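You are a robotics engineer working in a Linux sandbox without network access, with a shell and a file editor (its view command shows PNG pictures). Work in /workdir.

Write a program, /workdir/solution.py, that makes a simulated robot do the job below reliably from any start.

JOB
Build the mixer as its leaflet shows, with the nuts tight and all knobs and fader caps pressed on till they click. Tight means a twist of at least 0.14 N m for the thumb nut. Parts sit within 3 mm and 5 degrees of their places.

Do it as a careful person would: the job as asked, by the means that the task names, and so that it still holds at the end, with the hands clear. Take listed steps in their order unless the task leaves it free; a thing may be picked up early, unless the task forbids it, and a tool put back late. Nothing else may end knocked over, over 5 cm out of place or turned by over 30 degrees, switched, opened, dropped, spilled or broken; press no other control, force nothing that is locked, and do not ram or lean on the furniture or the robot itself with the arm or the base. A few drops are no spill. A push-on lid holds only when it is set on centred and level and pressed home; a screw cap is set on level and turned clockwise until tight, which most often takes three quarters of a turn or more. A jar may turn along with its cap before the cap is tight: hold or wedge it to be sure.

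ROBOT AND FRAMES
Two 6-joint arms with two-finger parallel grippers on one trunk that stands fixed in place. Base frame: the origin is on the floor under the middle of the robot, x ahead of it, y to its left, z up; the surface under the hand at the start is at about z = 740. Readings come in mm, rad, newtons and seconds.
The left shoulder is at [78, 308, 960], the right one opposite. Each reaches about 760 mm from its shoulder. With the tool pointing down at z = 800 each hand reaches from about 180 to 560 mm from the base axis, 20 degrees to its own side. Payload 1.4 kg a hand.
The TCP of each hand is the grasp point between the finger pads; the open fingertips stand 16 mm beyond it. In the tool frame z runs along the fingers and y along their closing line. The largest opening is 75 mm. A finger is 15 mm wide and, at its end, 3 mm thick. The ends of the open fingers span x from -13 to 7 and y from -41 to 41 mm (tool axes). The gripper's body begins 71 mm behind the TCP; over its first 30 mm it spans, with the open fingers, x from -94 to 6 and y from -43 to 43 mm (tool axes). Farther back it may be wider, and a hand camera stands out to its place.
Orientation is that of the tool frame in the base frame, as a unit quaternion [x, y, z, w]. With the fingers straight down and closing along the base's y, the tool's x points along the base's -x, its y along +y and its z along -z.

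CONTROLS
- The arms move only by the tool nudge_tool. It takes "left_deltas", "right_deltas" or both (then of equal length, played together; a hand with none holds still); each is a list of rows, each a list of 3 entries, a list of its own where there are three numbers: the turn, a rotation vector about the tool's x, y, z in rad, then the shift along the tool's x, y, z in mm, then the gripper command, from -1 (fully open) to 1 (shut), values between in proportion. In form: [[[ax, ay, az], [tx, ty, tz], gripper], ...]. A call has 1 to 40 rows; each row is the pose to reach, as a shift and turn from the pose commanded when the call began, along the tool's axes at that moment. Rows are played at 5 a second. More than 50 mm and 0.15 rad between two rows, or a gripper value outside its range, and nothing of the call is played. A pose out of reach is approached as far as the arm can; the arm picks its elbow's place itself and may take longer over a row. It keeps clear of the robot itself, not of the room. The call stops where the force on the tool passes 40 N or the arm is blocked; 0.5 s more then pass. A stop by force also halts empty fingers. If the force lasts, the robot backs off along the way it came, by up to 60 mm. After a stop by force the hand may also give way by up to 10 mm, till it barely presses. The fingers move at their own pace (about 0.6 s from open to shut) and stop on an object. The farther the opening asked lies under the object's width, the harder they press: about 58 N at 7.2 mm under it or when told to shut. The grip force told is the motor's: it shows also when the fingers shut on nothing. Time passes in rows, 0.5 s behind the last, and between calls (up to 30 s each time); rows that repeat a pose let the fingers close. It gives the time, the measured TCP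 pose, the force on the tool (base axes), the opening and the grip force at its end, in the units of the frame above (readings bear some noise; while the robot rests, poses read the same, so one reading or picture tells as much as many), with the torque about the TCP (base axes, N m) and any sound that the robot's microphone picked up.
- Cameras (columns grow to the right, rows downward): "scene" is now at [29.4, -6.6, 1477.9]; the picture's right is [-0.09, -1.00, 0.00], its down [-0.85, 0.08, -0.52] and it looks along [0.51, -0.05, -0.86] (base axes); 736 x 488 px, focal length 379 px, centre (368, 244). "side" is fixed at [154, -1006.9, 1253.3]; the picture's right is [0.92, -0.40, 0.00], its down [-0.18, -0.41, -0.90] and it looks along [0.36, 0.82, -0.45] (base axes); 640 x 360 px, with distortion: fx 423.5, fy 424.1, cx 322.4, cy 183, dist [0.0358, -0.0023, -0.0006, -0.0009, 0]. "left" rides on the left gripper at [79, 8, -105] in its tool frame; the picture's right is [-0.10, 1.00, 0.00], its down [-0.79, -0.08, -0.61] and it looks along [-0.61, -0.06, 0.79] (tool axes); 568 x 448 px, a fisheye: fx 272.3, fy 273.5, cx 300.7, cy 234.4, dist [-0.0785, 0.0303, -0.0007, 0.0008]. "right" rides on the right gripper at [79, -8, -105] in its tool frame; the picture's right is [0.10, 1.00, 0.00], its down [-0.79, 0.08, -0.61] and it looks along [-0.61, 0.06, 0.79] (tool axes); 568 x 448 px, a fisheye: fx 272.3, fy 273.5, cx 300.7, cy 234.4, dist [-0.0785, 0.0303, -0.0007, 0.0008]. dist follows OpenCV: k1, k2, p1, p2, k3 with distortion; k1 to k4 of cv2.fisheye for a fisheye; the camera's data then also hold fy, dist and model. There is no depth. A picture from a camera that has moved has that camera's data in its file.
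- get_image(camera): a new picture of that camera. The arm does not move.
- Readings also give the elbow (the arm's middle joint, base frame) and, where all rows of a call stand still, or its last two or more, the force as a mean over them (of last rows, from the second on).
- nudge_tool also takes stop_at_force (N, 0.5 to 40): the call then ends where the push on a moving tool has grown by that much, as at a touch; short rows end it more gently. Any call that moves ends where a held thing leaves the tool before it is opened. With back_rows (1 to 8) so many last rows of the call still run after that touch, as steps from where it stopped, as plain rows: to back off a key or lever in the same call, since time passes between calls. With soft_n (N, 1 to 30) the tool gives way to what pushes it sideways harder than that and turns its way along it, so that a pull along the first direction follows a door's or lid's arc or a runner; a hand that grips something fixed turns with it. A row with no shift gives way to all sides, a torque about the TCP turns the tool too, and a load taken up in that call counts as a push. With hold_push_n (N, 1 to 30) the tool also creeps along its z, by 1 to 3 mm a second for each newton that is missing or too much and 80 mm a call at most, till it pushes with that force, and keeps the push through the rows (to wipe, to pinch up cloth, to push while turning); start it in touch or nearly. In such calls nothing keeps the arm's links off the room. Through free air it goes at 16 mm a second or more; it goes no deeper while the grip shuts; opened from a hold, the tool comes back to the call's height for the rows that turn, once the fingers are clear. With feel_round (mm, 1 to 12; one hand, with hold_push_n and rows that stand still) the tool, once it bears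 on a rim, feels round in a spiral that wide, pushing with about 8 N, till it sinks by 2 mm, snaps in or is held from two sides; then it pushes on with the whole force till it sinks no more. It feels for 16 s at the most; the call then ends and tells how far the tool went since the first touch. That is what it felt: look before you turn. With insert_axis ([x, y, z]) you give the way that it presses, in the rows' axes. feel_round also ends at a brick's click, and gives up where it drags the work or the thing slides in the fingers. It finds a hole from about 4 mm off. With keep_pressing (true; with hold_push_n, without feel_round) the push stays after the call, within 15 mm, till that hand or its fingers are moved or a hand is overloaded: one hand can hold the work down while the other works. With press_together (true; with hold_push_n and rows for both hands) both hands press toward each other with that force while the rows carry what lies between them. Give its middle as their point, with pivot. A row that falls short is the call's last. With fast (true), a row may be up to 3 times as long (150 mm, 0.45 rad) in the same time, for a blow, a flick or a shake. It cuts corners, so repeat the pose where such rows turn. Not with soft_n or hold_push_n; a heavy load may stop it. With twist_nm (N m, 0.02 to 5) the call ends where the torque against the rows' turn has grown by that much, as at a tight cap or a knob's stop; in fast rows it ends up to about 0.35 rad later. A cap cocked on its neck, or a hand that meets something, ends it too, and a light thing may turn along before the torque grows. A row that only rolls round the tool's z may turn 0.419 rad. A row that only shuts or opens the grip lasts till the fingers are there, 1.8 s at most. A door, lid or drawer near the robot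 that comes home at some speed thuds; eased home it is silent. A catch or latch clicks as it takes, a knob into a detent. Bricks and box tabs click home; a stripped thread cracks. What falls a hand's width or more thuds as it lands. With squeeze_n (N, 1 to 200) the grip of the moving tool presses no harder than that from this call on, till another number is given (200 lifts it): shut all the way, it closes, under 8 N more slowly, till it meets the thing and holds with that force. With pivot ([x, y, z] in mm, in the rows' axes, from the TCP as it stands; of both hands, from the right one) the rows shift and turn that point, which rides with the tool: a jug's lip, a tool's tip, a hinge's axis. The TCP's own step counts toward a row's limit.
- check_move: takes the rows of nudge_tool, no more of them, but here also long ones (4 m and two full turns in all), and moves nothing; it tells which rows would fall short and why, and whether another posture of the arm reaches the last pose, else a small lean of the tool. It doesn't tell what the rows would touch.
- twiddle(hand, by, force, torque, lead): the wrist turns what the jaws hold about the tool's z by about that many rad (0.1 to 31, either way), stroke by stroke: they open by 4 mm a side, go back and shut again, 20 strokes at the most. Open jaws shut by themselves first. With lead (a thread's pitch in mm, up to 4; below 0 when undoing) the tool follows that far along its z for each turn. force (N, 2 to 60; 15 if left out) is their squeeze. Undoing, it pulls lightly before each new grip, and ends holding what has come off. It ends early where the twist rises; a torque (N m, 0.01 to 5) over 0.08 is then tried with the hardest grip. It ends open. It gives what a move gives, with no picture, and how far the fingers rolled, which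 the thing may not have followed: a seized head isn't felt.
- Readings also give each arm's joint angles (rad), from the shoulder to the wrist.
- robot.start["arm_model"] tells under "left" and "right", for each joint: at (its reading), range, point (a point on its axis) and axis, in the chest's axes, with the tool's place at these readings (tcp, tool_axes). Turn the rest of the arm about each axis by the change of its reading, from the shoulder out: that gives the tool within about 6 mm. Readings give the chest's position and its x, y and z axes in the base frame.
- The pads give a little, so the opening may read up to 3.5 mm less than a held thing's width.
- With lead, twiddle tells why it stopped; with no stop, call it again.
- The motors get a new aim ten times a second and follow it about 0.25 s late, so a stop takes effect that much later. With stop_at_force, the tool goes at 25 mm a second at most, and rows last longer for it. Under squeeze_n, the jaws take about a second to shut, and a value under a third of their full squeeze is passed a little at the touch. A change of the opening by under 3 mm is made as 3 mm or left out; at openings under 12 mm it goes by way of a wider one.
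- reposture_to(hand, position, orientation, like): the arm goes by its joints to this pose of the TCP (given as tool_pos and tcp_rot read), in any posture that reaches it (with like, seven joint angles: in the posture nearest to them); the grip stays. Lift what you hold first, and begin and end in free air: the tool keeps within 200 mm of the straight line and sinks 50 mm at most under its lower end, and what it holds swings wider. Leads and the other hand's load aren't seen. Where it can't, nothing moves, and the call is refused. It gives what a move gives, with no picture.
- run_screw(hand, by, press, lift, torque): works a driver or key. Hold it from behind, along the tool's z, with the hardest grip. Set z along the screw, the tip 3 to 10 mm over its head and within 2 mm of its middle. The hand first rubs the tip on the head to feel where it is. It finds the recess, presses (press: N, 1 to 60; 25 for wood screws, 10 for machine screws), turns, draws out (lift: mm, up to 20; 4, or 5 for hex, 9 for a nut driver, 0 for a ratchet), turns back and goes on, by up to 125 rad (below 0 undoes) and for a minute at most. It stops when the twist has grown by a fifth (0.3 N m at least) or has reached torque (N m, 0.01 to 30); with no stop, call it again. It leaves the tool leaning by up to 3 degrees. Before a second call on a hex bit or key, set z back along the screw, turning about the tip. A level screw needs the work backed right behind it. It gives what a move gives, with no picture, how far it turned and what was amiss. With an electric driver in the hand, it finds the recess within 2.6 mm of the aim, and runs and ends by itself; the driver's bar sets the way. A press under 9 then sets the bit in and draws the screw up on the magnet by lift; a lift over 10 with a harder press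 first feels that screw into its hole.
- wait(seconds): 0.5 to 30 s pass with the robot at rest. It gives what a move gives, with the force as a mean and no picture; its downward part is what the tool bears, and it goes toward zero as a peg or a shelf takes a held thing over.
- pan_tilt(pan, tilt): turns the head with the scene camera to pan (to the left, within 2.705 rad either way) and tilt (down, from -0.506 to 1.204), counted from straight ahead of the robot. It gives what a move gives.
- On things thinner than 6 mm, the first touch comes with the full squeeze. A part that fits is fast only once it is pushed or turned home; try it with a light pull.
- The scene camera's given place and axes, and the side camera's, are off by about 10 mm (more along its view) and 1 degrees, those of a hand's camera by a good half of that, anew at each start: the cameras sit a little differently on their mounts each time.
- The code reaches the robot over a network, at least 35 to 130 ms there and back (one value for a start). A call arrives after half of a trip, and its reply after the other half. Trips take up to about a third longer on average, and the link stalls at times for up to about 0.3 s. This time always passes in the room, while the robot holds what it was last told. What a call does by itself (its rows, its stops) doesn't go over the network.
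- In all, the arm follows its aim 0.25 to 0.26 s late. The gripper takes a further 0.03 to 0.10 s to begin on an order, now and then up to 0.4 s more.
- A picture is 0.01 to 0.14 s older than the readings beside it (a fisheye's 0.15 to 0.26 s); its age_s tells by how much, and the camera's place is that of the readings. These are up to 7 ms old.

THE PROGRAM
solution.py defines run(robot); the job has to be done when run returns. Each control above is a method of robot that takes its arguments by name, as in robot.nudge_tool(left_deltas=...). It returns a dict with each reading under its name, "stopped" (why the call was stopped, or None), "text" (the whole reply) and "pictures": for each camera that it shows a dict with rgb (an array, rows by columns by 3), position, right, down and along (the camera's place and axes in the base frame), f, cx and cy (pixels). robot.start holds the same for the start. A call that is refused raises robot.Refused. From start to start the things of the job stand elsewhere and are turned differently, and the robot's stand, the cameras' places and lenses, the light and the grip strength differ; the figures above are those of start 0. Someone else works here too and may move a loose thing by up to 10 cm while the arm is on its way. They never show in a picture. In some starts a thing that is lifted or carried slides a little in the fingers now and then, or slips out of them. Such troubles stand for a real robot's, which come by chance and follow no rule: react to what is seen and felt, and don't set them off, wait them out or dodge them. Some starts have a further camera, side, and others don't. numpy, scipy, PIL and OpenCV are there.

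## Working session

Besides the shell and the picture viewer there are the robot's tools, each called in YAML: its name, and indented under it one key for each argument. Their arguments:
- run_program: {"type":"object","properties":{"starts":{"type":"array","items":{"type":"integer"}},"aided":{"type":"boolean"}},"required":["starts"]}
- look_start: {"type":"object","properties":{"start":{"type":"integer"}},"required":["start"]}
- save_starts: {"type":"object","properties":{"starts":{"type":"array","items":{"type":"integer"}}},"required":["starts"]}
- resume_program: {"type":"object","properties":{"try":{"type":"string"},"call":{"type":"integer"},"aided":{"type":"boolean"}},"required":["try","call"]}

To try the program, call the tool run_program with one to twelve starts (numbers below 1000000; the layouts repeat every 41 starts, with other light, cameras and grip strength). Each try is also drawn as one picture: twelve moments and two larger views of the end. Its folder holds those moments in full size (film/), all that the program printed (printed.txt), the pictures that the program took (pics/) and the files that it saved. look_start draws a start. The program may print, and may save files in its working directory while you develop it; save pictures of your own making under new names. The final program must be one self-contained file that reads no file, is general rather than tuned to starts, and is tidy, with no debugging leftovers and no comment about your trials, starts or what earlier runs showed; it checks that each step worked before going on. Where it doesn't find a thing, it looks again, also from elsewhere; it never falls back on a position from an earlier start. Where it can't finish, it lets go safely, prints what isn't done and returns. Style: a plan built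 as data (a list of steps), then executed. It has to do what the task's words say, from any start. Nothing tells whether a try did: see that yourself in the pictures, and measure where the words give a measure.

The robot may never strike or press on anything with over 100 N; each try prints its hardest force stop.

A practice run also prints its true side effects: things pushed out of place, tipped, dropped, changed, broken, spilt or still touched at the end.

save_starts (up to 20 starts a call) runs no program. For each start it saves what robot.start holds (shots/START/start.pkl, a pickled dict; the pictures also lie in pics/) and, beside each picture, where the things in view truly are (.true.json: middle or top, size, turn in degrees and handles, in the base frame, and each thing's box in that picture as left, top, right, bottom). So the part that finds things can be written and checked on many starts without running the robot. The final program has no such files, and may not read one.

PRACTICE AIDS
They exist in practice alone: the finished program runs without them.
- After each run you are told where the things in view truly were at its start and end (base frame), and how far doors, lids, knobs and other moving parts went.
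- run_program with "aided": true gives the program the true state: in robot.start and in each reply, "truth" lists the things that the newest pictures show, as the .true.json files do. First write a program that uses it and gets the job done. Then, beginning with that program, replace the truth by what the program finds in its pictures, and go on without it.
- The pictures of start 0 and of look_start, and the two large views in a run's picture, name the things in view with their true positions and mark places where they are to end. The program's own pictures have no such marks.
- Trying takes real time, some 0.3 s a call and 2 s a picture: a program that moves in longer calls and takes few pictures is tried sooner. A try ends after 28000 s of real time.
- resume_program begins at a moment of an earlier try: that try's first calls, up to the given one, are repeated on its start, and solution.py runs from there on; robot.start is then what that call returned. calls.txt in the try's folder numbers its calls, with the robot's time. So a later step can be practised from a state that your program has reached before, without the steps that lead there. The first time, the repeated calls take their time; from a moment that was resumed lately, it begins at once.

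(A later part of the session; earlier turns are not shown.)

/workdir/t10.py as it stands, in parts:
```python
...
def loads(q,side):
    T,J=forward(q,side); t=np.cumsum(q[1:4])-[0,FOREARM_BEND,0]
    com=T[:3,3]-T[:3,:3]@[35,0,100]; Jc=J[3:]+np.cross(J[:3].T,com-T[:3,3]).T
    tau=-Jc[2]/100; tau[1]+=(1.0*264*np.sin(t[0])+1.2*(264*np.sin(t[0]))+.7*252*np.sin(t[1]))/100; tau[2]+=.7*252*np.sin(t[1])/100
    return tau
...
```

```bash
cd /workdir && cat src/h_work.py
```

```text
# ---------------------------------------------------------------- handling the large things

class Handling:
    """Takes, carries and sets down things, always by what the hand's camera shows just before."""

    def __init__(self, robot):
        self.rig = Rig(robot)
        self.bench = Bench(self.rig)
        self.planner = Planner(self.bench)
        for arm in self.rig.arms:
            arm.find_fingers(Picture(robot.start["pictures"][arm.name]))

    def park(self, arm):
        goal = outlook(arm, *PARKING)
        if norm(gap_between(arm.pose, goal)[3:]) > 40:
            arm.travel(goal)

    def carry(self, arm, goal):
        arm.follow(self.planner.low_way(arm, goal), step=20)

    def hover(self, arm, thing, place, height, within=1.0, width=None):
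        """Brings a hand, or what it holds, over a place on a large thing; gives the thing's pose as seen from there."""
        def over(T, height):
            return backed(T @ place @ (inv(arm.load.pose) if arm.load else np.eye(4)), height)

        if arm.load and arm.load.kind in PART_MODELS:
            self.carry(arm, arm.within_reach(over(self.bench.place(thing), height + 10)))
        else:
            arm.travel(arm.raised(over(self.bench.place(thing), 0)), width)
        for _ in range(6):
            view = View(arm)
            seen = self.bench.sight(view, thing)
            if arm.load:
                self.refit(view, thing, seen, arm.load.pose)
            goal = over(seen, height)
            miss = gap_between(arm.pose, goal)
            if norm(miss[3:]) < within + 1 and norm(miss[:3]) < (4 if thing == "card" else 1.5) * DEG:
                return seen
            if ease(goal, arm.side) < -0.15:
                raise Trouble(f"the {thing} is out of reach")
            if norm(miss[3:5]) > 12:
                arm.travel(goal)
            arm.settle(goal, within, 1 * DEG, 3, known=norm(miss[3:5]) > 12)
        raise Trouble(f"the hand does not come to rest over the {thing}")

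    def refit(self, view, thing, seen, guess):
        """Measures how a card or part sits in the fingers. A part's height is taken from the guess."""
        arm, load = view.arm, view.arm.load
        spread = (0.05, 0.01, 0.01, 1, 4, 4) if load.kind == "card" else (0.01, 0.01, 0.02, 3, 3, 0.2)
        behind = [view.fingers, (self.bench.model(thing) + GROUND, inv(view.camera) @ seen)]
        fits = []
        for y, z in itertools.product((0, -6, 6), (0, -7, -14, 7)) if load.kind == "card" else [(0, 0)]:
            fits.append(Fit(view.picture, load.solids, arm.tool_in_camera @ guess @ shift(0, y, z), spread, behind,
                            reaches=(8, 5, 3, 2, 2), spacing=2.0))
            if fits[-1].quality > 0.54:
                break
        fit = max(fits, key=lambda fit: fit.quality)
        load.pose = inv(arm.tool_in_camera) @ fit.pose if fit.quality > 0.42 else guess

    def close_on(self, arm, load):
        arm.grip(0)
        if not load.least < arm.opening < load.most:
            raise Trouble(f"the fingers missed the {load.kind}")
        arm.load = load

    def let_go(self, arm, width, height=CRUISE):
        arm.relax()
        arm.load = None
        arm.grip(width)
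        arm.rise(height)

    def look_for(self, arm, part, goal, width):
        """Brings a loose part's pose up to date from over a hand's goal, or else from beside it."""
        bench, before = self.bench, part.pose
        out = part.place - ARM_BASE[:2] * [1, arm.side]
        plain = on_table(*part.place, np.arctan2(out[1], out[0])) @ hand_pose((-40, 0, before[2, 3] - TABLE), 0, 30 * DEG)
        for look in (shift(z=45) @ goal, shift(-20, 50, 85) @ goal, shift(-20, -50, 85) @ goal, shift(z=95) @ plain):
            arm.travel(arm.within_reach(look), width)
            view = View(arm)
            if before[2, 3] > TABLE + 30:
                on_case = inv(bench.place("case")) @ part.pose
                part.pose = levelled(bench.sight(view, "case") @ on_case)
            else:
                bench.notice(view)
            found = view.find_part(part.kind, part.pose)
            if found is not None:
                yaw = wrap(yaw_of(found) - yaw_of(before), np.pi) if part.kind == "cap" else 0.0
                part.pose = pose(about_z(yaw_of(before) + yaw), found[:3, 3])
                return
        raise Trouble(f"the {part.kind} part is not where it was")

    def pick(self, part, transfer):
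        """Takes a loose part off the table or the faceplate."""
        arm = transfer.arm
        self.park(self.rig.other(arm))
        self.look_for(arm, part, part.pose @ transfer.take, transfer.opening)
        over = arm.within_reach(shift(z=17) @ part.pose @ transfer.take)
        arm.move(arm.raised(over, arm.pose[2, 3] - TABLE), over)
        arm.settle(over, 1.5, 1.5 * DEG, 3, known=True)
        arm.lower(part.pose @ transfer.take)
        self.close_on(arm, Load(part.kind, PART_MODELS[part.kind], transfer.leave, transfer.width - 4.5, transfer.width + 3))
        self.bench.parts.remove(part)

    def set_down(self, arm, spot):
        """Stands the part in a hand on the table or the faceplate, if the spot is still free."""
        goal, kind = spot @ inv(arm.load.pose), arm.load.kind
        over = arm.within_reach(shift(z=34) @ goal)
        self.carry(arm, over)
        arm.settle(over, 2, 1 * DEG, 3, known=True)
        if any(norm(part.pose[:3, 3] - spot[:3, 3]) < 28 for part in self.bench.notice(View(arm))):
            raise Trouble(f"the spot for the {kind} part is taken")
        arm.lower(shift(z=5) @ goal)
        arm.move(shift(z=-3) @ goal, step=3)
        self.let_go(arm, arm.opening + 14)
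        self.bench.parts.append(Part(kind, spot))

    def draw_in(self, part):
        """Slides a part that no hand can take closer to the robot."""
        arm, poses = self.planner.rake(part, self.rig.arms)
        self.park(self.rig.other(arm))
        self.look_for(arm, part, poses[0], 0)
        arm, poses = self.planner.rake(part, [arm])
        arm.travel(arm.within_reach(shift(z=25) @ poses[0]))
        arm.settle(shift(z=10) @ poses[0], 2, 1 * DEG, 4)
        for depth in range(6, 26, 3):  # so far out the arm is soft, and this is a light push
            arm.move(shift(z=-depth) @ poses[0], step=3, rest=3)
            sunk = gap_between(arm.pose, poses[0])[5]
            if sunk > 7 or depth - sunk > 14:
                break
        arm.move(*shift(z=-depth) @ poses, step=5, rest=2)
        self.let_go(arm, 0)
        self.park(arm)
        self.bench.survey()

    def clear(self, path, half, berth):
        """Moves the loose parts away that a large thing's path would come nearer to than berth."""
        for _ in range(24):
            options = []
            for part in self.planner.in_the_way(path, half, berth):
                spots = self.planner.spots(part, lambda places: outside(path, half, places).min(0) > berth + 14)
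                transfers = ((self.planner.transfer(part, spot, 8), spot) for spot in spots[:120:3])
                options += itertools.islice(((t, spot, part) for t, spot in transfers if np.isfinite(t.cost)), 1)
                if options:
                    break
            if not options:
                return
            transfer, spot, part = options[0]
            self.pick(part, transfer)
            self.set_down(transfer.arm, spot)

    def place_case(self):
        """Draws the case within easy reach of both hands, its faders' side towards the robot."""
        for _ in range(8):
            path = self.planner.case_way()
            if path is None:
                return
            self.clear(path, CASE_HALF, CASE_BERTH)
            self.drag_case(path)
        raise Trouble("the case does not get to its place")

    def drag_case(self, path):
        tracks, arms = self.planner.case_grips(path), self.rig.arms
        self.rig.move({arm: [arm.raised(arm.pose), arm.raised(tracks[arm][0])] for arm in arms}, 22)
        for arm in arms:
            hold = inv(path[0]) @ tracks[arm][0]
            goal = self.hover(arm, "case", hold, 14, 1.5) @ hold
            if norm(gap_between(goal, tracks[arm][0])[3:]) > 20:
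                raise Trouble("the case has been moved")
            arm.lower(goal)
            tracks[arm] = shift(*gap_between(tracks[arm][0], goal)[3:] + 5 * UP) @ tracks[arm]
        self.rig.play({arm: [arm.aim] * 3 for arm in arms}, 0, squeeze_n=200)
        if not all(1.5 < arm.opening < 12 for arm in arms):
            raise Trouble("the fingers missed the case")
        stopped = self.rig.drag(tracks)
        self.rig.move({arm: [shift(z=tracks[arm][0, 2, 3] - 5 - arm.pose[2, 3]) @ arm.pose] for arm in arms}, step=5)
        self.rig.play({arm: [arm.aim] * 3 for arm in arms}, 22)
        reached = norm(tracks[arms[0]][:, :3, 3] - arms[0].pose[:3, 3], axis=1).argmin()
        self.rig.move({arm: [arm.within_reach(shift(z=22) @ arm.pose), arm.raised(arm.pose)] for arm in arms}, step=20)
        self.rig.calibration.put("case", path[reached])
        for arm in arms:
            self.bench.sight(View(arm), "case")
        if stopped:
            raise Trouble("the case stuck on its way")

    def fit_card(self, column):
        """Moves a card from the rack, or from wherever it has fallen, into its slot in the case."""
        bench, seat = self.bench, shift(COLUMNS[column], 0, CASE_FLOOR)
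        if column in bench.carded:
            return self.check_card(self.rig.left, column)
        self.place_case()
        end = bench.place("case") @ seat
        arm = self.draw_card(column == 3, end) if bench.stray is None else self.recover_card(end)
        self.slide_in(arm, seat)
        bench.carded.add(column)
        self.check_card(arm, column)

    def draw_card(self, main, end):
        """Takes the next card out of the rack; gives the arm that holds it."""
        bench = self.bench
        slot = MAIN_SLOT if main else min(bench.racked - {MAIN_SLOT})
        start = shift(RACK_SLOTS[slot], 0, RACK_FLOOR)
        arm, hold = self.planner.card_grip(main, bench.place("rack") @ start, end)
        self.park(self.rig.other(arm))
        goal = self.hover(arm, "rack", start @ hold, 44, width=26) @ start @ hold
        arm.lower(goal)
        self.close_on(arm, Load("card", card_model(main), hold, *CARD_WIDTHS[main]))
        bench.racked.remove(slot)
        self.lift_card(arm, goal)
        return arm

    def lift_card(self, arm, goal):
        arm.move(shift(z=30) @ goal, arm.within_reach(shift(z=65) @ goal), step=12)

    def recover_card(self, end):
        """Takes up a stray card, in several moves if need be, until an arm holds it by its faces; gives that arm."""
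        bench, main = self.bench, self.bench.main_is_out
        for _ in range(6):
            arm, hold, rest = self.planner.stray_leg(end)
            height, opening, widths = (44, 22, CARD_WIDTHS[main]) if rest is None else (25, PIN_OPENING, (1, 10.5))
            self.park(self.rig.other(arm))
            goal = self.hover(arm, "card", hold, height, 2.0, opening) @ hold
            arm.lower(goal)
            self.close_on(arm, Load("card", card_model(main), hold, *widths))
            bench.stray = None
            self.lift_card(arm, goal)
            if rest is None:
                return arm
            self.rest_card(arm, rest)
        raise Trouble("the card cannot be stood up")

    def rest_card(self, arm, rest):
        """Stands or lays the card in a hand on the table."""
        load = arm.load
        arm.follow(arm.way_to(shift(z=25) @ rest @ inv(load.pose), 170))
        for _ in range(2):
            arm.settle(shift(z=25) @ rest @ inv(load.pose), 2, 0.7 * DEG, 4)
            view = View(arm)
            fit = locate(view.picture, stray_model(self.bench.main_is_out), view.held[0][1], (0.05, 0.05, 0.05, 3, 3, 3),
                         [view.fingers, (GROUND, inv(view.camera) @ on_table(0, 0))], 15)
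            if fit.quality > 0.8 * FAIR_FIT["card"]:
                load.pose = inv(arm.tool_in_camera) @ fit.pose
        goal = rest @ inv(load.pose)
        arm.lower(shift(z=6) @ goal)
        arm.move(shift(z=-3) @ goal, step=3)
        self.let_go(arm, arm.opening + 12)
        self.bench.stray = rest

    def slide_in(self, arm, seat):
        """Lowers the card in a hand into a slot of the case, presses it home and lets go."""
        for _ in range(4):
            goal = self.hover(arm, "case", seat, 42, 0.8) @ seat @ inv(arm.load.pose)
            arm.move(goal, step=5)
            if gap_between(goal, arm.pose)[5] < 8:
                arm.move(shift(z=-10) @ goal, step=3, rest=2)
                if gap_between(goal, arm.pose)[5] < 2.5:
                    return self.let_go(arm, 26)
            arm.relax()
            arm.move(arm.within_reach(shift(z=62) @ goal), step=12)
        raise Trouble("the card does not go into its slot")

    def look_at_case(self, arm, anew=False):
        """A view of the case from over it, and the case's pose in that camera's frame."""
        case = self.bench.place("case")
        if anew or outside(case, CASE_HALF, arm.pose[:2, 3])[0] > 25:
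            self.park(self.rig.other(arm))
            arm.travel(arm.within_reach(case @ hand_pose((-20 * arm.side, -20, 150), (90 - 30 * arm.side) * DEG, 8 * DEG)))
        view = View(arm)
        return view, inv(view.camera) @ self.bench.sight(view, "case")

    def check_card(self, arm, column):
        view, case = self.look_at_case(arm)
        seat = case @ shift(COLUMNS[column], 0, CASE_FLOOR)
        others = case_model() + [s for k in self.bench.carded - {column} for s in card_model(k == 3, COLUMNS[k], CASE_FLOOR)]
        fit = Fit(view.picture, card_model(column == 3), seat, (0.02, 0.03, 0.02, 3, 3, 3),
                  [view.fingers, (others, case)], reaches=(6, 4, 2.5, 2), spacing=2.5)
        if fit.quality < 0.45 or norm(untwist(inv(seat) @ fit.pose)[3:]) > 4:
            self.bench.carded.remove(column)
            raise Trouble("the card does not sit in its slot")

    def fit_plate(self):
        """Brings the faceplate within reach, in several moves if need be, and lays it on the case."""
        bench, arm = self.bench, None
        for _ in range(7):
            if bench.closed:
                return self.check_plate(self.rig.left if arm is None else self.rig.other(arm))
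            flat = bench.propped is None
            if flat:
                self.place_case()
            arm = self.rig.left if bench.place("plate")[1, 3] > bench.place("case")[1, 3] else self.rig.right
            hold, path, height = self.planner.plate_leg(arm)
            if flat and height == OVER_CASE:
                self.lay_plate(arm, hold, path)
            else:
                self.clear(path[-1:] if height else path, PLATE_HALF, PLATE_BERTH)
                self.park(self.rig.other(arm))
                self.take_plate(arm, hold, path[0], height)
                self.carry_plate(arm, path, height)
                self.leave_plate(arm, path[-1])
                if not flat:
                    bench.survey()
        raise Trouble("the faceplate does not get onto the case")

    def take_plate(self, arm, hold, expected, height):
        seen = self.hover(arm, "plate", hold, 36, 1.5, 28)
        if norm(gap_between(seen, expected)[3:5]) > 20:
            raise Trouble("the faceplate has been moved")
        arm.lower(seen @ hold)
        self.close_on(arm, Load("plate", plate_model(), hold, 3, 14))
        self.bench.propped = None
        if height:
            arm.move(arm.within_reach(shift(z=OVER_PARTS) @ seen @ hold), step=10)
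            view = View(arm)
            fit = locate(view.picture, plate_model(), view.held[0][1], (0.1, 0.1, 0.1, 10, 10, 10), [view.fingers], 25)
            held = inv(arm.tool_in_camera) @ fit.pose
            if fit.quality < 0.6 or (arm.pose @ held)[2, 3] < TABLE + 15:
                raise Trouble("the faceplate does not hang in the fingers")
            arm.load.pose = held

    def carry_plate(self, arm, path, height):
        goals = [arm.within_reach(shift(z=height) @ T @ inv(arm.load.pose)) for T in path]
        if height:
            arm.settle(goals[0], 5, 1 * DEG, 3)
        if arm.move(*goals, step=20, rest=3)["stopped"] if height else self.rig.drag({arm: goals}):
            raise Trouble("the faceplate met something")

    def leave_plate(self, arm, place):
        arm.move(shift(z=-3) @ place @ inv(arm.load.pose), step=6, rest=2)
        self.rig.calibration.put("plate", arm.pose @ arm.load.pose)
        self.let_go(arm, 28)
        self.bench.sight(View(arm), "plate")

    def lay_plate(self, arm, hold, path):
        """One hand lays the faceplate over the shafts and studs while the other one's camera watches."""
        bench, watcher = self.bench, self.rig.other(arm)
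        self.park(arm)
        post = bench.place("case") @ hand_pose((-120 * watcher.side, -40, 178), 90 * DEG, 20 * DEG)
        watcher.travel(watcher.within_reach(post), FULL_OPENING)
        self.take_plate(arm, hold, path[0], OVER_CASE)
        case = bench.sight(View(watcher), "case")
        if norm(gap_between(case, path[-1])[3:5]) > 20:
            raise Trouble("the case has been moved")
        self.carry_plate(arm, path, OVER_CASE)

        def watch():
            view = View(watcher)
            fit = locate(view.picture, plate_model(), inv(view.camera) @ arm.pose @ arm.load.pose, LOOSE, [view.fingers], 25)
            if fit.quality < 0.55:
                raise Trouble("the faceplate is not to be seen over the case")
            arm.load.pose = inv(arm.pose) @ view.camera @ fit.pose
            return inv(case) @ view.camera @ fit.pose

        def goal(height):
            return case @ shift(z=height) @ inv(arm.load.pose)

        corners = np.array([(x, y, 0) for x, y in STUDS])
        watch()
        for _ in range(3):
            for _ in range(5):
                arm.settle(goal(SHAFT_TOP + 5), 0.6, 0.3 * DEG, 4)
                off = apply(watch(), corners) - corners - (SHAFT_TOP + 5) * UP
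                if norm(off[:, :2], axis=1).max() < 1.1 and abs(off[:, 2]).max() < 3:
                    break
            for height in (STUD_TOP + 3, PLATE_FOOT + 4, PLATE_FOOT - 5):
                arm.move(goal(height), step=3, rest=2)
                if apply(watch(), corners)[:, 2].max() > max(height + 7, PLATE_FOOT + 3):
                    break
            else:
                self.let_go(arm, 28)
                bench.closed = True
                return
            arm.move(goal(SHAFT_TOP + 10), step=5)
            watch()
        raise Trouble("the faceplate does not go over the shafts")

    def check_plate(self, arm):
        view, case = self.look_at_case(arm)
        seat = case @ shift(z=PLATE_FOOT)
        fit = Fit(view.picture, plate_model(), seat, LOOSE, [view.fingers])
        if fit.quality < 0.6 or norm(untwist(inv(seat) @ fit.pose)[3:]) > 3:
            raise Trouble("the faceplate does not lie flat on the case")
```

```bash
cd /workdir && cat src/i_parts.py src/j_plan.py
```

```text
# ---------------------------------------------------------------- nuts, knobs and caps

HANDOVER = shift(0, -68, PLATE_TOP)  # a free spot on the faceplate that both hands reach
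# Where a part is tried on its pin, ahead and aside of where the camera puts the pin, likeliest first.
SEARCH = [(0, 0)] + sorted(((1.2 * (i + j % 2 / 2), 1.0 * j) for i in range(-3, 4) for j in range(-2, 3)),
                           key=lambda offset: np.hypot(offset[0], 1.4 * offset[1]))[:19]
NUT_FLATS = 17.35  # the most that the fingers read on a nut's flats
TIGHTENING = (0.22, 0.3)  # N m, at the nut's first stop and at the one that confirms it


class Assembly(Handling):
    """Puts the small parts on the closed mixer."""

    def fetch(self, seat):
        """Takes a part in a grip that suits its seat, by way of the hand-over spot if need be; gives the arm."""
        self.place_case()
        for _ in range(6):
            part, transfer = self.planner.fitting(seat)
            if np.isfinite(transfer.cost):
                self.pick(part, transfer)
                return transfer.arm
            spot = self.bench.place("case") @ HANDOVER
            options = [(part, self.planner.transfer(part, spot)) for part in self.bench.likely_parts(seat.kind)]
            part, transfer = min(options, key=lambda option: option[1].cost)
            if np.isfinite(transfer.cost):
                self.pick(part, transfer)
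                self.set_down(transfer.arm, spot)
            else:
                self.draw_in(max((part for part, _ in options), key=lambda part: part.weight))
        raise Trouble(f"the {seat.kind} part is out of reach")

    def touch(self, arm, goal, case):
        """Lowers a hand through a goal until its part bears lightly on something, and takes a look."""
        arm.drop_to(shift(z=4) @ goal)
        for depth in (7, 13):
            arm.move(shift(z=-depth) @ goal, step=2.1, rest=2)
            if gap_between(goal, arm.pose)[5] > 2.5 - depth:
                break
        return self.look_past_part(arm, case, 8)

    def look_past_part(self, arm, case, slide):
        """A view from a hand that holds a part, the case's pose in it, and the part's pose in the case's frame."""
        view = View(arm)
        seen = view.camera @ locate(view.picture, self.bench.model("case") + GROUND, inv(view.camera) @ case,
                                    (0.005, 0.005, 0.01, 2, 2, 1.5), [view.fingers, *view.held], slide, 0, 0, 1).pose
        return view, seen, inv(seen) @ view.tool @ arm.load.pose

    def thread(self, arm, seat):
        """Slips the part in a hand over its pin; gives the case's pose.

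        A first touch beside the hole tells how high the part sits in the fingers, which the camera alone cannot.
        """
        case, pin = self.hover(arm, "case", seat.top, 12, 2.0), seat.top[:3, 3]
        across, make_up = (seat.top @ inv(arm.load.pose))[:3, 1] * [1, 1, 0], np.zeros(3)
        for _ in range(4):
            view, seen, part = self.touch(arm, case @ shift(*4.5 * across + make_up) @ seat.top @ inv(arm.load.pose), case)
            astray = (part[:3, 3] - pin) @ across - 4.5
            make_up -= 0.65 * astray * across
            if abs(astray) < 1.8:
                break
        if abs(astray) > 1.8 or abs(part[2, 3] - pin[2]) > 7:
            raise Trouble(f"the {seat.kind} part does not meet its pin")
        sight = part[:3, 3] + 8 * UP - (inv(seen) @ view.camera)[:3, 3]
        self.refit(view, "case", seen, inv(view.tool) @ seen @ shift(*sight * (pin[2] - part[2, 3]) / sight[2]) @ part)
        goal, levels = seat.top @ inv(arm.load.pose), [0.0]
        for ahead, aside in SEARCH:
            wanted = ahead * np.cross(across, UP) + aside * across
            off = self.touch(arm, case @ shift(*wanted + make_up) @ goal, case)[2][:3, 3] - pin
            if off[2] < np.median(levels) - (1.15 if seat.kind == "nut" else 4):
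                if norm(off[:2]) < 3.5 and (seat.kind != "nut" or off[2] > -4.5):
                    return case
                break
            levels.append(off[2])
            make_up += 0.7 * np.clip(wanted - off, -2, 2) * [1, 1, 0]
        raise Trouble(f"the {seat.kind} part does not go over its pin")

    def height_on_pin(self, view, case, seat):
        """How far over its seat a picture shows a part, or None. case: the case's pose in the camera's frame."""
        home = case @ seat.home
        others = [view.fingers, (self.bench.model("case", without=seat) + GROUND, case)]
        fits = [Fit(view.picture, PART_MODELS[seat.kind], home, (0.005, 0.005, 0.02, 0.5, 0.5, 8), others, home @ shift(z=z),
                    (4, 3, 2, 2), 2.0) for z in (0, 3, 6)]
        fit = max(fits, key=lambda fit: fit.quality)
        return (inv(home) @ fit.pose)[2, 3] if fit.quality > 0.45 and view.is_coloured_like(seat.kind, fit.pose) else None

    def leave_on_pin(self, arm, seat):
        """Lets go of a part that is on its pin, and looks whether it has stayed there."""
        self.let_go(arm, arm.opening + 13, 85)
        self.bench.fitted.append(seat)
        if self.height_on_pin(*self.look_at_case(arm), seat) is None:
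            if all(self.height_on_pin(*self.look_at_case(other, anew=True), seat) is None for other in self.rig.arms):
                self.bench.fitted.remove(seat)
                raise Trouble(f"the {seat.kind} part has not stayed on its pin")

    def press(self, arm, goal, clicks):
        """Presses down beyond a goal, harder and harder, until the count of clicks has grown."""
        for depth in range(8, 52, 4):
            if self.rig.clicks > clicks or arm.force[2] > 33 or gap_between(goal, arm.pose)[5] < -7:
                break
            if arm.move(shift(z=-depth) @ goal, step=2.1, rest=2)["stopped"]:
                break
        return self.rig.clicks > clicks

    def fit_knob(self, seat):
        """Puts a knob or a fader cap on its pin and presses it on until it clicks."""
        if seat not in self.bench.fitted:
            arm = self.fetch(seat)
            clicks = self.rig.clicks
            case = self.thread(arm, seat)
            seat.fast = self.press(arm, case @ seat.home @ inv(arm.load.pose), clicks)
            self.leave_on_pin(arm, seat)
        if not seat.fast:
            top = seat.home @ shift(z=max(solid.corners[:, 2].max() for solid in PART_MODELS[seat.kind]))
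            arm, hold = self.planner.poke(top)
            self.park(self.rig.other(arm))
            goal = self.hover(arm, "case", top @ hold, 16, 1.0, 0) @ top @ hold
            seat.fast = self.press(arm, goal, self.rig.clicks)
            self.let_go(arm, 0)
        if not seat.fast:
            raise Trouble(f"the {seat.kind} part does not click")

    def seek_flats(self, arm):
        """Grips a nut anew until the fingers lie on flats of its knurl; held by corners, it rolls away at a touch."""
        load, relief = arm.load, self.bench.obstacles()
        for hand in arm.pose @ load.pose @ turned(np.array([15, -15, 30, -30, 8, -8]) * DEG) @ inv(load.pose):
            if arm.opening > NUT_FLATS and ease(hand, arm.side) > 0 and clearance(hand, 30, relief) > 0:
                arm.load = None
                arm.grip(30)
                arm.settle(hand, 1.2, 1.5 * DEG, 3)
                self.close_on(arm, load)

    def play_on_stud(self, arm, case):
        """Tugs the nut in a hand to both sides, and gives how far it goes on the mixer."""
        arm.relax()
        start, places = arm.pose, []
        for side in SIGNS:
            arm.move(start @ shift(y=6.5 * side), step=3.4, rest=2)
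            places.append(self.look_past_part(arm, case, 16)[2][:3, 3])
        arm.move(start @ shift(y=-1), step=4)
        return (places[1] - places[0]) @ (inv(case) @ start)[:3, 1]

    def fit_nut(self, seat):
        """Starts a thumb nut on its stud, runs it down and tightens it."""
        if seat not in self.bench.fitted:
            arm = self.fetch(seat)
            self.seek_flats(arm)
            case = self.thread(arm, seat)
            home = case @ seat.home
            poses = home @ shift(z=-2) @ turned(np.arange(0, -2.5, -0.13)) @ inv(home) @ arm.pose
            relief = self.bench.obstacles()
            relief[norm(GRID - home[:2, 3], axis=-1) < 16] = PLATE_TOP
            free = (ease(poses, arm.side) > 0) & (clearance(poses, arm.opening + 13, relief) > 0)
            arm.move(*shift(z=-4) @ poses[:max(np.logical_and.accumulate(free).sum(), 1)], twist_nm=0.3)
            if self.play_on_stud(arm, case) > 2.5:
                raise Trouble("the nut has not caught on its stud")
            self.leave_on_pin(arm, seat)
        self.screw_down(seat)

    def screw_down(self, seat):
        """Turns a nut stroke by stroke until the twist has risen twice running, and looks whether it is down."""
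        arm, hold, angle = self.planner.stroke(seat)
        holds = seat.home @ shift(z=1.5) @ turned(np.linspace(0, -angle, int(angle / 0.135) + 2)) @ hold
        self.park(self.rig.other(arm))
        case = self.hover(arm, "case", holds[0], 22, 1.5, 32)
        arm.lower(case @ holds[0])
        stops = 0
        for _ in range(int(20 * np.pi / angle)):
            aims = [arm.aim_for(T) for T in case @ holds]
            reached = int(np.argmin([norm(gap_between(arm.aim, aim)[:3]) for aim in aims]))
            back = [arm.aim] * 2 + aims[reached::-1] + aims[:1]
            self.rig.play({arm: back + aims[:1] * 2}, [32] * len(back) + [0] * 2, squeeze_n=200)
            if not 14 < arm.opening < 22:
                raise Trouble("the fingers missed the nut")
            reply = self.rig.play({arm: aims + aims[-1:]}, twist_nm=TIGHTENING[stops])
            stops = stops + 1 if "torque grew" in (reply["stopped"] or "") else 0
            if stops == len(TIGHTENING):
                break
        self.let_go(arm, 32, 85)
        height = self.height_on_pin(*self.look_at_case(arm), seat)
        seat.fast = stops == len(TIGHTENING) and height is not None and height < 2.5
        if not seat.fast:
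            raise Trouble("the nut is not tight")

    def inspect(self):
        """Looks the finished mixer over with both hands and takes them out of the way."""
        unseen = list(self.bench.fitted)
        for arm in self.rig.arms:
            view, case = self.look_at_case(arm, anew=True)
            heights = {seat: self.height_on_pin(view, case, seat) for seat in unseen}
            unseen = [seat for seat, height in heights.items() if height is None or height > 3.5]
            self.park(arm)
        if unseen:
            raise Trouble("not seen in place: " + ", ".join(seat.kind for seat in unseen))

    def free_hands(self):
        """Puts down whatever the hands hold and parks them."""
        for arm in self.rig.arms:
            if arm.load:
                self.put_back(arm)
            elif arm.pose[2, 3] < TABLE + CRUISE - 15:
                self.let_go(arm, max(arm.width, min(arm.opening + 13, FULL_OPENING)))
        for arm in self.rig.arms:
            self.park(arm)

    def give_up(self):
        """Frees the hands; what cannot be put back is lowered until it touches, and left there."""
        try:
            self.free_hands()
        except self.rig.setbacks:
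            for arm in self.rig.arms:
                if arm.load:
                    arm.load = None
                    arm.move(shift(z=TABLE + 10 - arm.pose[2, 3]) @ arm.pose, step=4, stop_at_force=15)
                arm.grip(min(arm.opening + 13, FULL_OPENING))
                arm.move(backed(arm.pose, 40), step=10)

    def put_back(self, arm):
        bench, load = self.bench, arm.load
        arm.relax()
        if load.kind == "card":
            self.rest_card(arm, self.planner.rest_for_card(arm))
        elif load.kind == "plate":
            now, place = levelled(arm.pose @ load.pose), bench.place("plate")
            height = OVER_CASE if now[2, 3] > TABLE + 8 else 0.0
            now[2, 3] = TABLE
            paths = [glide(now, place, turn) for turn in turns_between(now, place)]
            self.carry_plate(arm, max(paths, key=lambda path: min(ease(path @ inv(load.pose), arm.side).min(), 0)), height)
            self.leave_plate(arm, place)
        else:
            arm.rise(95)
            self.set_down(arm, self.planner.spot_for(arm))


# ---------------------------------------------------------------- the plan

ROLLS = (0.0, 0.8, -0.8, 0.4, -0.4, 1.2, -1.2)  # the wrists' favourite roll in each attempt at a step, so that no two are alike
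CHANNELS = COLUMNS[:3]


def make_plan():
    """The leaflet's steps: what each is called, the method that does it and that method's arguments."""
    return [
        ("case in front of the robot", Assembly.place_case),
        *[(f"card of channel {k + 1}", Assembly.fit_card, k) for k in range(3)],
        ("main card", Assembly.fit_card, 3),
        ("faceplate", Assembly.fit_plate),
        *[(f"thumb nut {k + 1}", Assembly.fit_nut, Seat("nut", x, y)) for k, (x, y) in enumerate(STUDS)],
        *[(f"red gain knob {k + 1}", Assembly.fit_knob, Seat("red", x, GAIN_ROW)) for k, x in enumerate(CHANNELS)],
        *[(f"blue tone knob {k + 1}", Assembly.fit_knob, Seat("blue", x, TONE_ROW)) for k, x in enumerate(CHANNELS)],
        ("black main knob", Assembly.fit_knob, Seat("black", COLUMNS[3], MAIN_ROW)),
        ("yellow knob", Assembly.fit_knob, Seat("yellow", COLUMNS[3], GAIN_ROW)),
        *[(f"fader cap {k + 1}", Assembly.fit_knob, Seat("cap", x, FADER_ROW)) for k, x in enumerate(CHANNELS)],
        ("last look", Assembly.inspect),
    ]


def carry_out(work, title, action, *arguments):
    """Does one step; after a setback it frees the hands, looks round again and has another go."""
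    for attempt, work.rig.favourite_roll in enumerate(ROLLS):
        try:
            if attempt or work.bench.table is None:
                work.free_hands()
                work.bench.survey()
            action(work, *arguments)
            return True
        except work.rig.setbacks as trouble:
            print(f"{title}: {trouble}")
    return False


def run(robot):
    work, plan = Assembly(robot), make_plan()
    for done, step in enumerate(plan):
        if not carry_out(work, *step):
            work.give_up()
            print("Not done:", ", ".join(title for title, *_ in plan[done:]))
            return
    print("The mixer is built.")
```

```bash
cd /workdir && for s in 86 88 93; do echo == $s; python3 ev.py 059_start$s | cut -c1-220; done; cat hist.py lg.py ev.py
```

```text
== 86
== 059_start86 ['#1164', 't2260']
  @164 grip #167 9.2
  @188 grip #191 9.1
  @212 grip #214 9.1
  @230 grip #233 1.0
  @573 #593 stopped in row 20 (right hand): the held thing left the tool; the commanded pose is now the measured one
  @1170 last look: not seen in place: red
== 88
== 059_start88 ['#984', 't2022']
  @188 grip #190 9.2
  @207 grip #209 9.2
  @238 grip #241 9.1
  @261 grip #263 1.0
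  @357 thumb nut 1: the nut has not caught on its stud
== 93
== 059_start93 ['#1248', 't2292']
  @113 case in front of the robot: the left hand met something
  @200 grip #203 9.1
  @228 grip #231 9.1
  @254 grip #257 9.1
  @276 grip #278 1.1
  @368 thumb nut 1: the nut part does not go over its pin
  @711 thumb nut 4: the nut part does not meet its pin
import json,sys,numpy as np
# history of the things whose name contains a word: prints changes
run,word=sys.argv[1:3]; a,b=(map(int,sys.argv[3:5]) if len(sys.argv)>3 else (0,9999)); seen=[]
for l in open(f'/workdir/runs/{run}/log.jsonl'):
    d=json.loads(l)
    for t in d['r'].get('truth') or []:
        if word in t['name']:
            k=np.r_[t['centre'],t.get('tilt',0)/3]
            if all(np.linalg.norm(k-s)>6 for s in seen):
                seen.append(k)
                if a<=d['n']<=b and t['centre'][2]<790: print(d['n'],t['name'],t['centre'],t['yaw'],t.get('tilt'),t.get('foot_top_z'))
import sys,json,glob,numpy as np
from scipy.spatial.transform import Rotation as Ro
d=sorted(glob.glob(f'runs/{sys.argv[1]}*'))[0]; a,b=int(sys.argv[2]),int(sys.argv[3]); arms=sys.argv[4:] or ['left','right']
for l in open(d+'/log.jsonl'):
    e=json.loads(l)
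    if a<=e['n']<=b and e['call']!='get_image':
        r=e['r']; print(e['n'],'t%.1f'%r['time'],{k[:7]:v for k,v in e['args'].items()},*['%s %s F%s T%s op%s'%(k[0],r[k+'_tool_pos'],r[k+'_wrist_force'],r[k+'_torque'],r[k+'_opening']) for k in arms],(r.get('stopped') or '')[:60],*r['extra'])
import sys,re,glob
# only the troubles and odd events of runs
for f in sorted(glob.glob(f'runs/{sys.argv[1]}*/out.txt')):
    print('==',f.split('/')[1],end=' '); step=''; out=[]; last=''
    for l in open(f):
        l=l.rstrip()
        if l.startswith('STEP'): step=l; continue
        m=re.match(r'\[(\d+)-(\d+)\]',l)
        if m: last=m[2]; continue
        if l.startswith(('    see','    held','SURVEY')) or 'torque grew' in l or ('heard: snap' in l and 'stopped' not in l): continue
        out.append('  @%s %s'%(last,l.strip()[:150]))
    print(step.split()[-2:]); print('\n'.join(o for o in out if 'is built' not in o)[:2500])
```

```bash
cd /workdir && python3 lg.py 059_start86 574 606 right | cut -c1-230; grep -n -A12 'STEP last look' runs/059_start86/out.txt | cut -c1-200; tail -3 runs/059_start86/log.jsonl | python3 -c "
import sys,json
for l in sys.stdin:
    d=json.loads(l)
for t in d['r'].get('truth') or []: print(t['name'],t['centre'],t.get('tilt'))"
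```

```text
574 t1112.7 {'right_d': 5, 'stop_at': 20} r [405.3, -116.5, 810.0] F[0.6, -1.2, 0.9] T[-0.04, 0.06, 0.01] op32.8 
575 t1113.7 {'right_d': 2} r [404.6, -116.1, 808.4] F[-1.5, -1.7, -0.2] T[-0.02, -0.02, -0.01] op32.8 
576 t1115.7 {'right_d': 6, 'squeeze': 200} r [405.3, -116.3, 808.2] F[2.7, 2.3, -0.7] T[-0.15, 0.22, 0.01] op17.4 
577 t1122.3 {'right_d': 30, 'twist_n': 0.22} r [407.9, -112.1, 809.3] F[0.7, 0.8, -1.2] T[-0.04, -0.15, 0.02] op17.1 
578 t1130.4 {'right_d': 34, 'squeeze': 200} r [405.1, -115.3, 807.8] F[-1.3, -0.9, 0.7] T[0.1, -0.08, 0.0] op18.0 
579 t1138.6 {'right_d': 30, 'twist_n': 0.22} r [407.4, -111.4, 809.2] F[-1.7, -0.3, -2.1] T[0.06, 0.06, 0.1] op18.1 
580 t1146.8 {'right_d': 34, 'squeeze': 200} r [406.0, -116.0, 807.5] F[3.3, 1.7, -0.1] T[-0.03, 0.0, -0.04] op17.7 
581 t1158.4 {'right_d': 30, 'twist_n': 0.22} r [407.3, -110.9, 809.5] F[6.2, 3.5, 0.0] T[-0.13, 0.49, 0.13] op17.1 
582 t1166.4 {'right_d': 34, 'squeeze': 200} r [405.3, -115.5, 808.1] F[1.8, 0.9, 0.5] T[-0.1, 0.18, 0.0] op17.9 
583 t1174.2 {'right_d': 30, 'twist_n': 0.22} r [407.4, -111.6, 809.2] F[1.5, 1.2, -0.9] T[0.13, -0.18, 0.19] op18.0 
584 t1182.3 {'right_d': 34, 'squeeze': 200} r [405.1, -115.3, 807.5] F[2.7, 0.7, -0.4] T[0.02, 0.02, 0.02] op17.9 
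585 t1190.5 {'right_d': 30, 'twist_n': 0.22} r [407.5, -111.2, 809.3] F[0.2, 1.0, -0.6] T[0.01, -0.24, 0.01] op17.6 
586 t1198.6 {'right_d': 34, 'squeeze': 200} r [406.1, -116.1, 807.3] F[2.2, 0.0, 0.0] T[0.0, -0.01, -0.03] op16.9 
587 t1205.0 {'right_d': 30, 'twist_n': 0.22} r [402.6, -111.9, 809.8] F[-1.7, 0.0, -1.3] T[-0.18, 0.12, -0.08] op16.9 stopped in row 20 (right hand): the torque grew by the amoun
588 t1210.9 {'right_d': 24, 'squeeze': 200} r [400.5, -112.0, 807.3] F[1.0, 4.4, 6.8] T[-0.2, 0.21, -0.05] op16.6 
589 t1221.1 {'right_d': 30, 'twist_n': 0.3} r [408.1, -117.4, 808.7] F[3.6, 0.2, 5.8] T[-0.29, 0.3, 0.06] op16.6 
590 t1228.9 {'right_d': 34, 'squeeze': 200} r [400.9, -112.6, 807.4] F[1.6, 2.4, 5.7] T[-0.13, 0.21, 0.0] op17.4 
591 t1239.5 {'right_d': 30, 'twist_n': 0.22} r [408.3, -117.1, 808.6] F[3.7, -0.1, 6.5] T[-0.17, 0.05, 0.06] op16.7 
592 t1247.3 {'right_d': 34, 'squeeze': 200} r [399.3, -111.2, 807.1] F[-1.2, 4.5, 8.3] T[-0.14, -0.09, 0.02] op15.6 
593 t1252.6 {'right_d': 30, 'twist_n': 0.22} r [421.4, -108.5, 809.4] F[0.3, -0.3, 1.0] T[0.01, -0.05, -0.01] op0.0 stopped in row 20 (right hand): the held thing left the tool
594 t1258.8 {'right_d': 24, 'squeeze': 200} r [405.3, -117.5, 806.9] F[-0.5, -1.1, 1.5] T[-0.05, 0.0, -0.02] op16.8 
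595 t1262.2 {'right_d': 30, 'twist_n': 0.22} r [403.1, -118.5, 808.1] F[2.7, 2.1, 2.3] T[-0.04, -0.01, -0.11] op16.9 stopped in row 10 (right hand): the torque grew by the amoun
596 t1266.1 {'right_d': 13, 'squeeze': 200} r [407.0, -118.5, 806.7] F[1.4, -0.8, 2.1] T[-0.19, 0.11, -0.02] op16.9 
597 t1270.0 {'right_d': 30, 'twist_n': 0.3} r [402.6, -120.9, 808.2] F[2.9, 2.1, 1.8] T[-0.08, -0.07, -0.08] op16.8 stopped in row 10 (right hand): the torque grew by the amoun
598 t1271.4 {'right_d': 4} r [401.9, -120.8, 807.5] F[4.8, 2.9, 7.2] T[-0.33, 0.48, -0.15] op16.9 
599 t1272.6 {'right_d': 3} r [401.7, -120.4, 807.7] F[5.6, 3.9, 5.4] T[-0.45, 0.77, -0.2] op17.1 
600 t1274.0 {'right_d': 3, 'squeeze': 200} r [402.5, -120.7, 807.0] F[1.9, 1.4, 4.6] T[-0.02, -0.05, -0.02] op32.0 
601 t1275.4 {'right_d': 4} r [398.7, -120.9, 824.6] F[0.7, 0.3, -1.8] T[-0.04, -0.01, -0.01] op32.0 
603 t1280.0 {'right_d': 18} r [418.0, -216.6, 798.0] F[-0.3, 0.4, 1.0] T[0.0, 0.03, 0.01] op32.0 
605 t1281.5 {'right_d': 3} r [416.6, -216.8, 769.6] F[-0.1, 0.2, 0.6] T[0.0, 0.01, 0.01] op32.0 
606 t1282.5 {'right_d': 2} r [419.2, -216.6, 773.8] F[-3.5, -1.6, 1.5] T[-0.02, -0.09, 0.01] op32.0 
364:STEP last look #1164 t2260
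365-    see case l #1167 q0.81 748  jump [-0.1  0.6] res [-1.   1.5  0.1] [0.1 0.3 0. ]
366-[1167-1167] height_on_pin vl (-1.4,-74.2,280.4;-146.0) nut@-111,-76 -> 0.32
367-[1167-1167] height_on_pin vl (-1.4,-74.2,280.4;-146.0) nut@-111,76 -> -0.96
368-[1167-1167] height_on_pin vl (-1.4,-74.2,280.4;-146.0) nut@111,-76 -> 0.09
369-[1167-1167] height_on_pin vl (-1.4,-74.2,280.4;-146.0) nut@111,76 -> 
370-[1167-1167] height_on_pin vl (-1.4,-74.2,280.4;-146.0) red@-69,52 -> -1.08
371-[1167-1167] height_on_pin vl (-1.4,-74.2,280.4;-146.0) red@-23,52 -> 
372-[1167-1167] height_on_pin vl (-1.4,-74.2,280.4;-146.0) red@23,52 -> -1.40
373-[1167-1167] height_on_pin vl (-1.4,-74.2,280.4;-146.0) blue@-69,14 -> -0.73
374-[1167-1167] height_on_pin vl (-1.4,-74.2,280.4;-146.0) blue@-23,14 -> 0.16
375-[1167-1167] height_on_pin vl (-1.4,-74.2,280.4;-146.0) blue@23,14 -> -0.98
376-[1167-1167] height_on_pin vl (-1.4,-74.2,280.4;-146.0) black@69,-36 -> -0.63
mixer case [483.0, 0.0, 770.0] 0
channel card [483.0, 69.0, 778.0] 0
channel card [482.0, -23.0, 778.0] 0
channel card [484.0, 22.0, 778.0] 0
main card [483.0, -69.0, 778.0] 0
faceplate [484.0, -1.0, 808.0] 0
thumb nut [560.0, 110.0, 799.0] 0
thumb nut [408.0, 111.0, 799.0] 0
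thumb nut [558.0, -112.0, 799.0] 0
thumb nut [406.0, -111.0, 800.0] 0
red knob [535.0, 68.0, 803.0] 0
red knob [536.0, 22.0, 803.0] 0
red knob [534.0, -24.0, 803.0] 0
blue knob [497.0, 69.0, 803.0] 0
blue knob [498.0, 22.0, 803.0] 0
blue knob [496.0, -23.0, 803.0] 0
```

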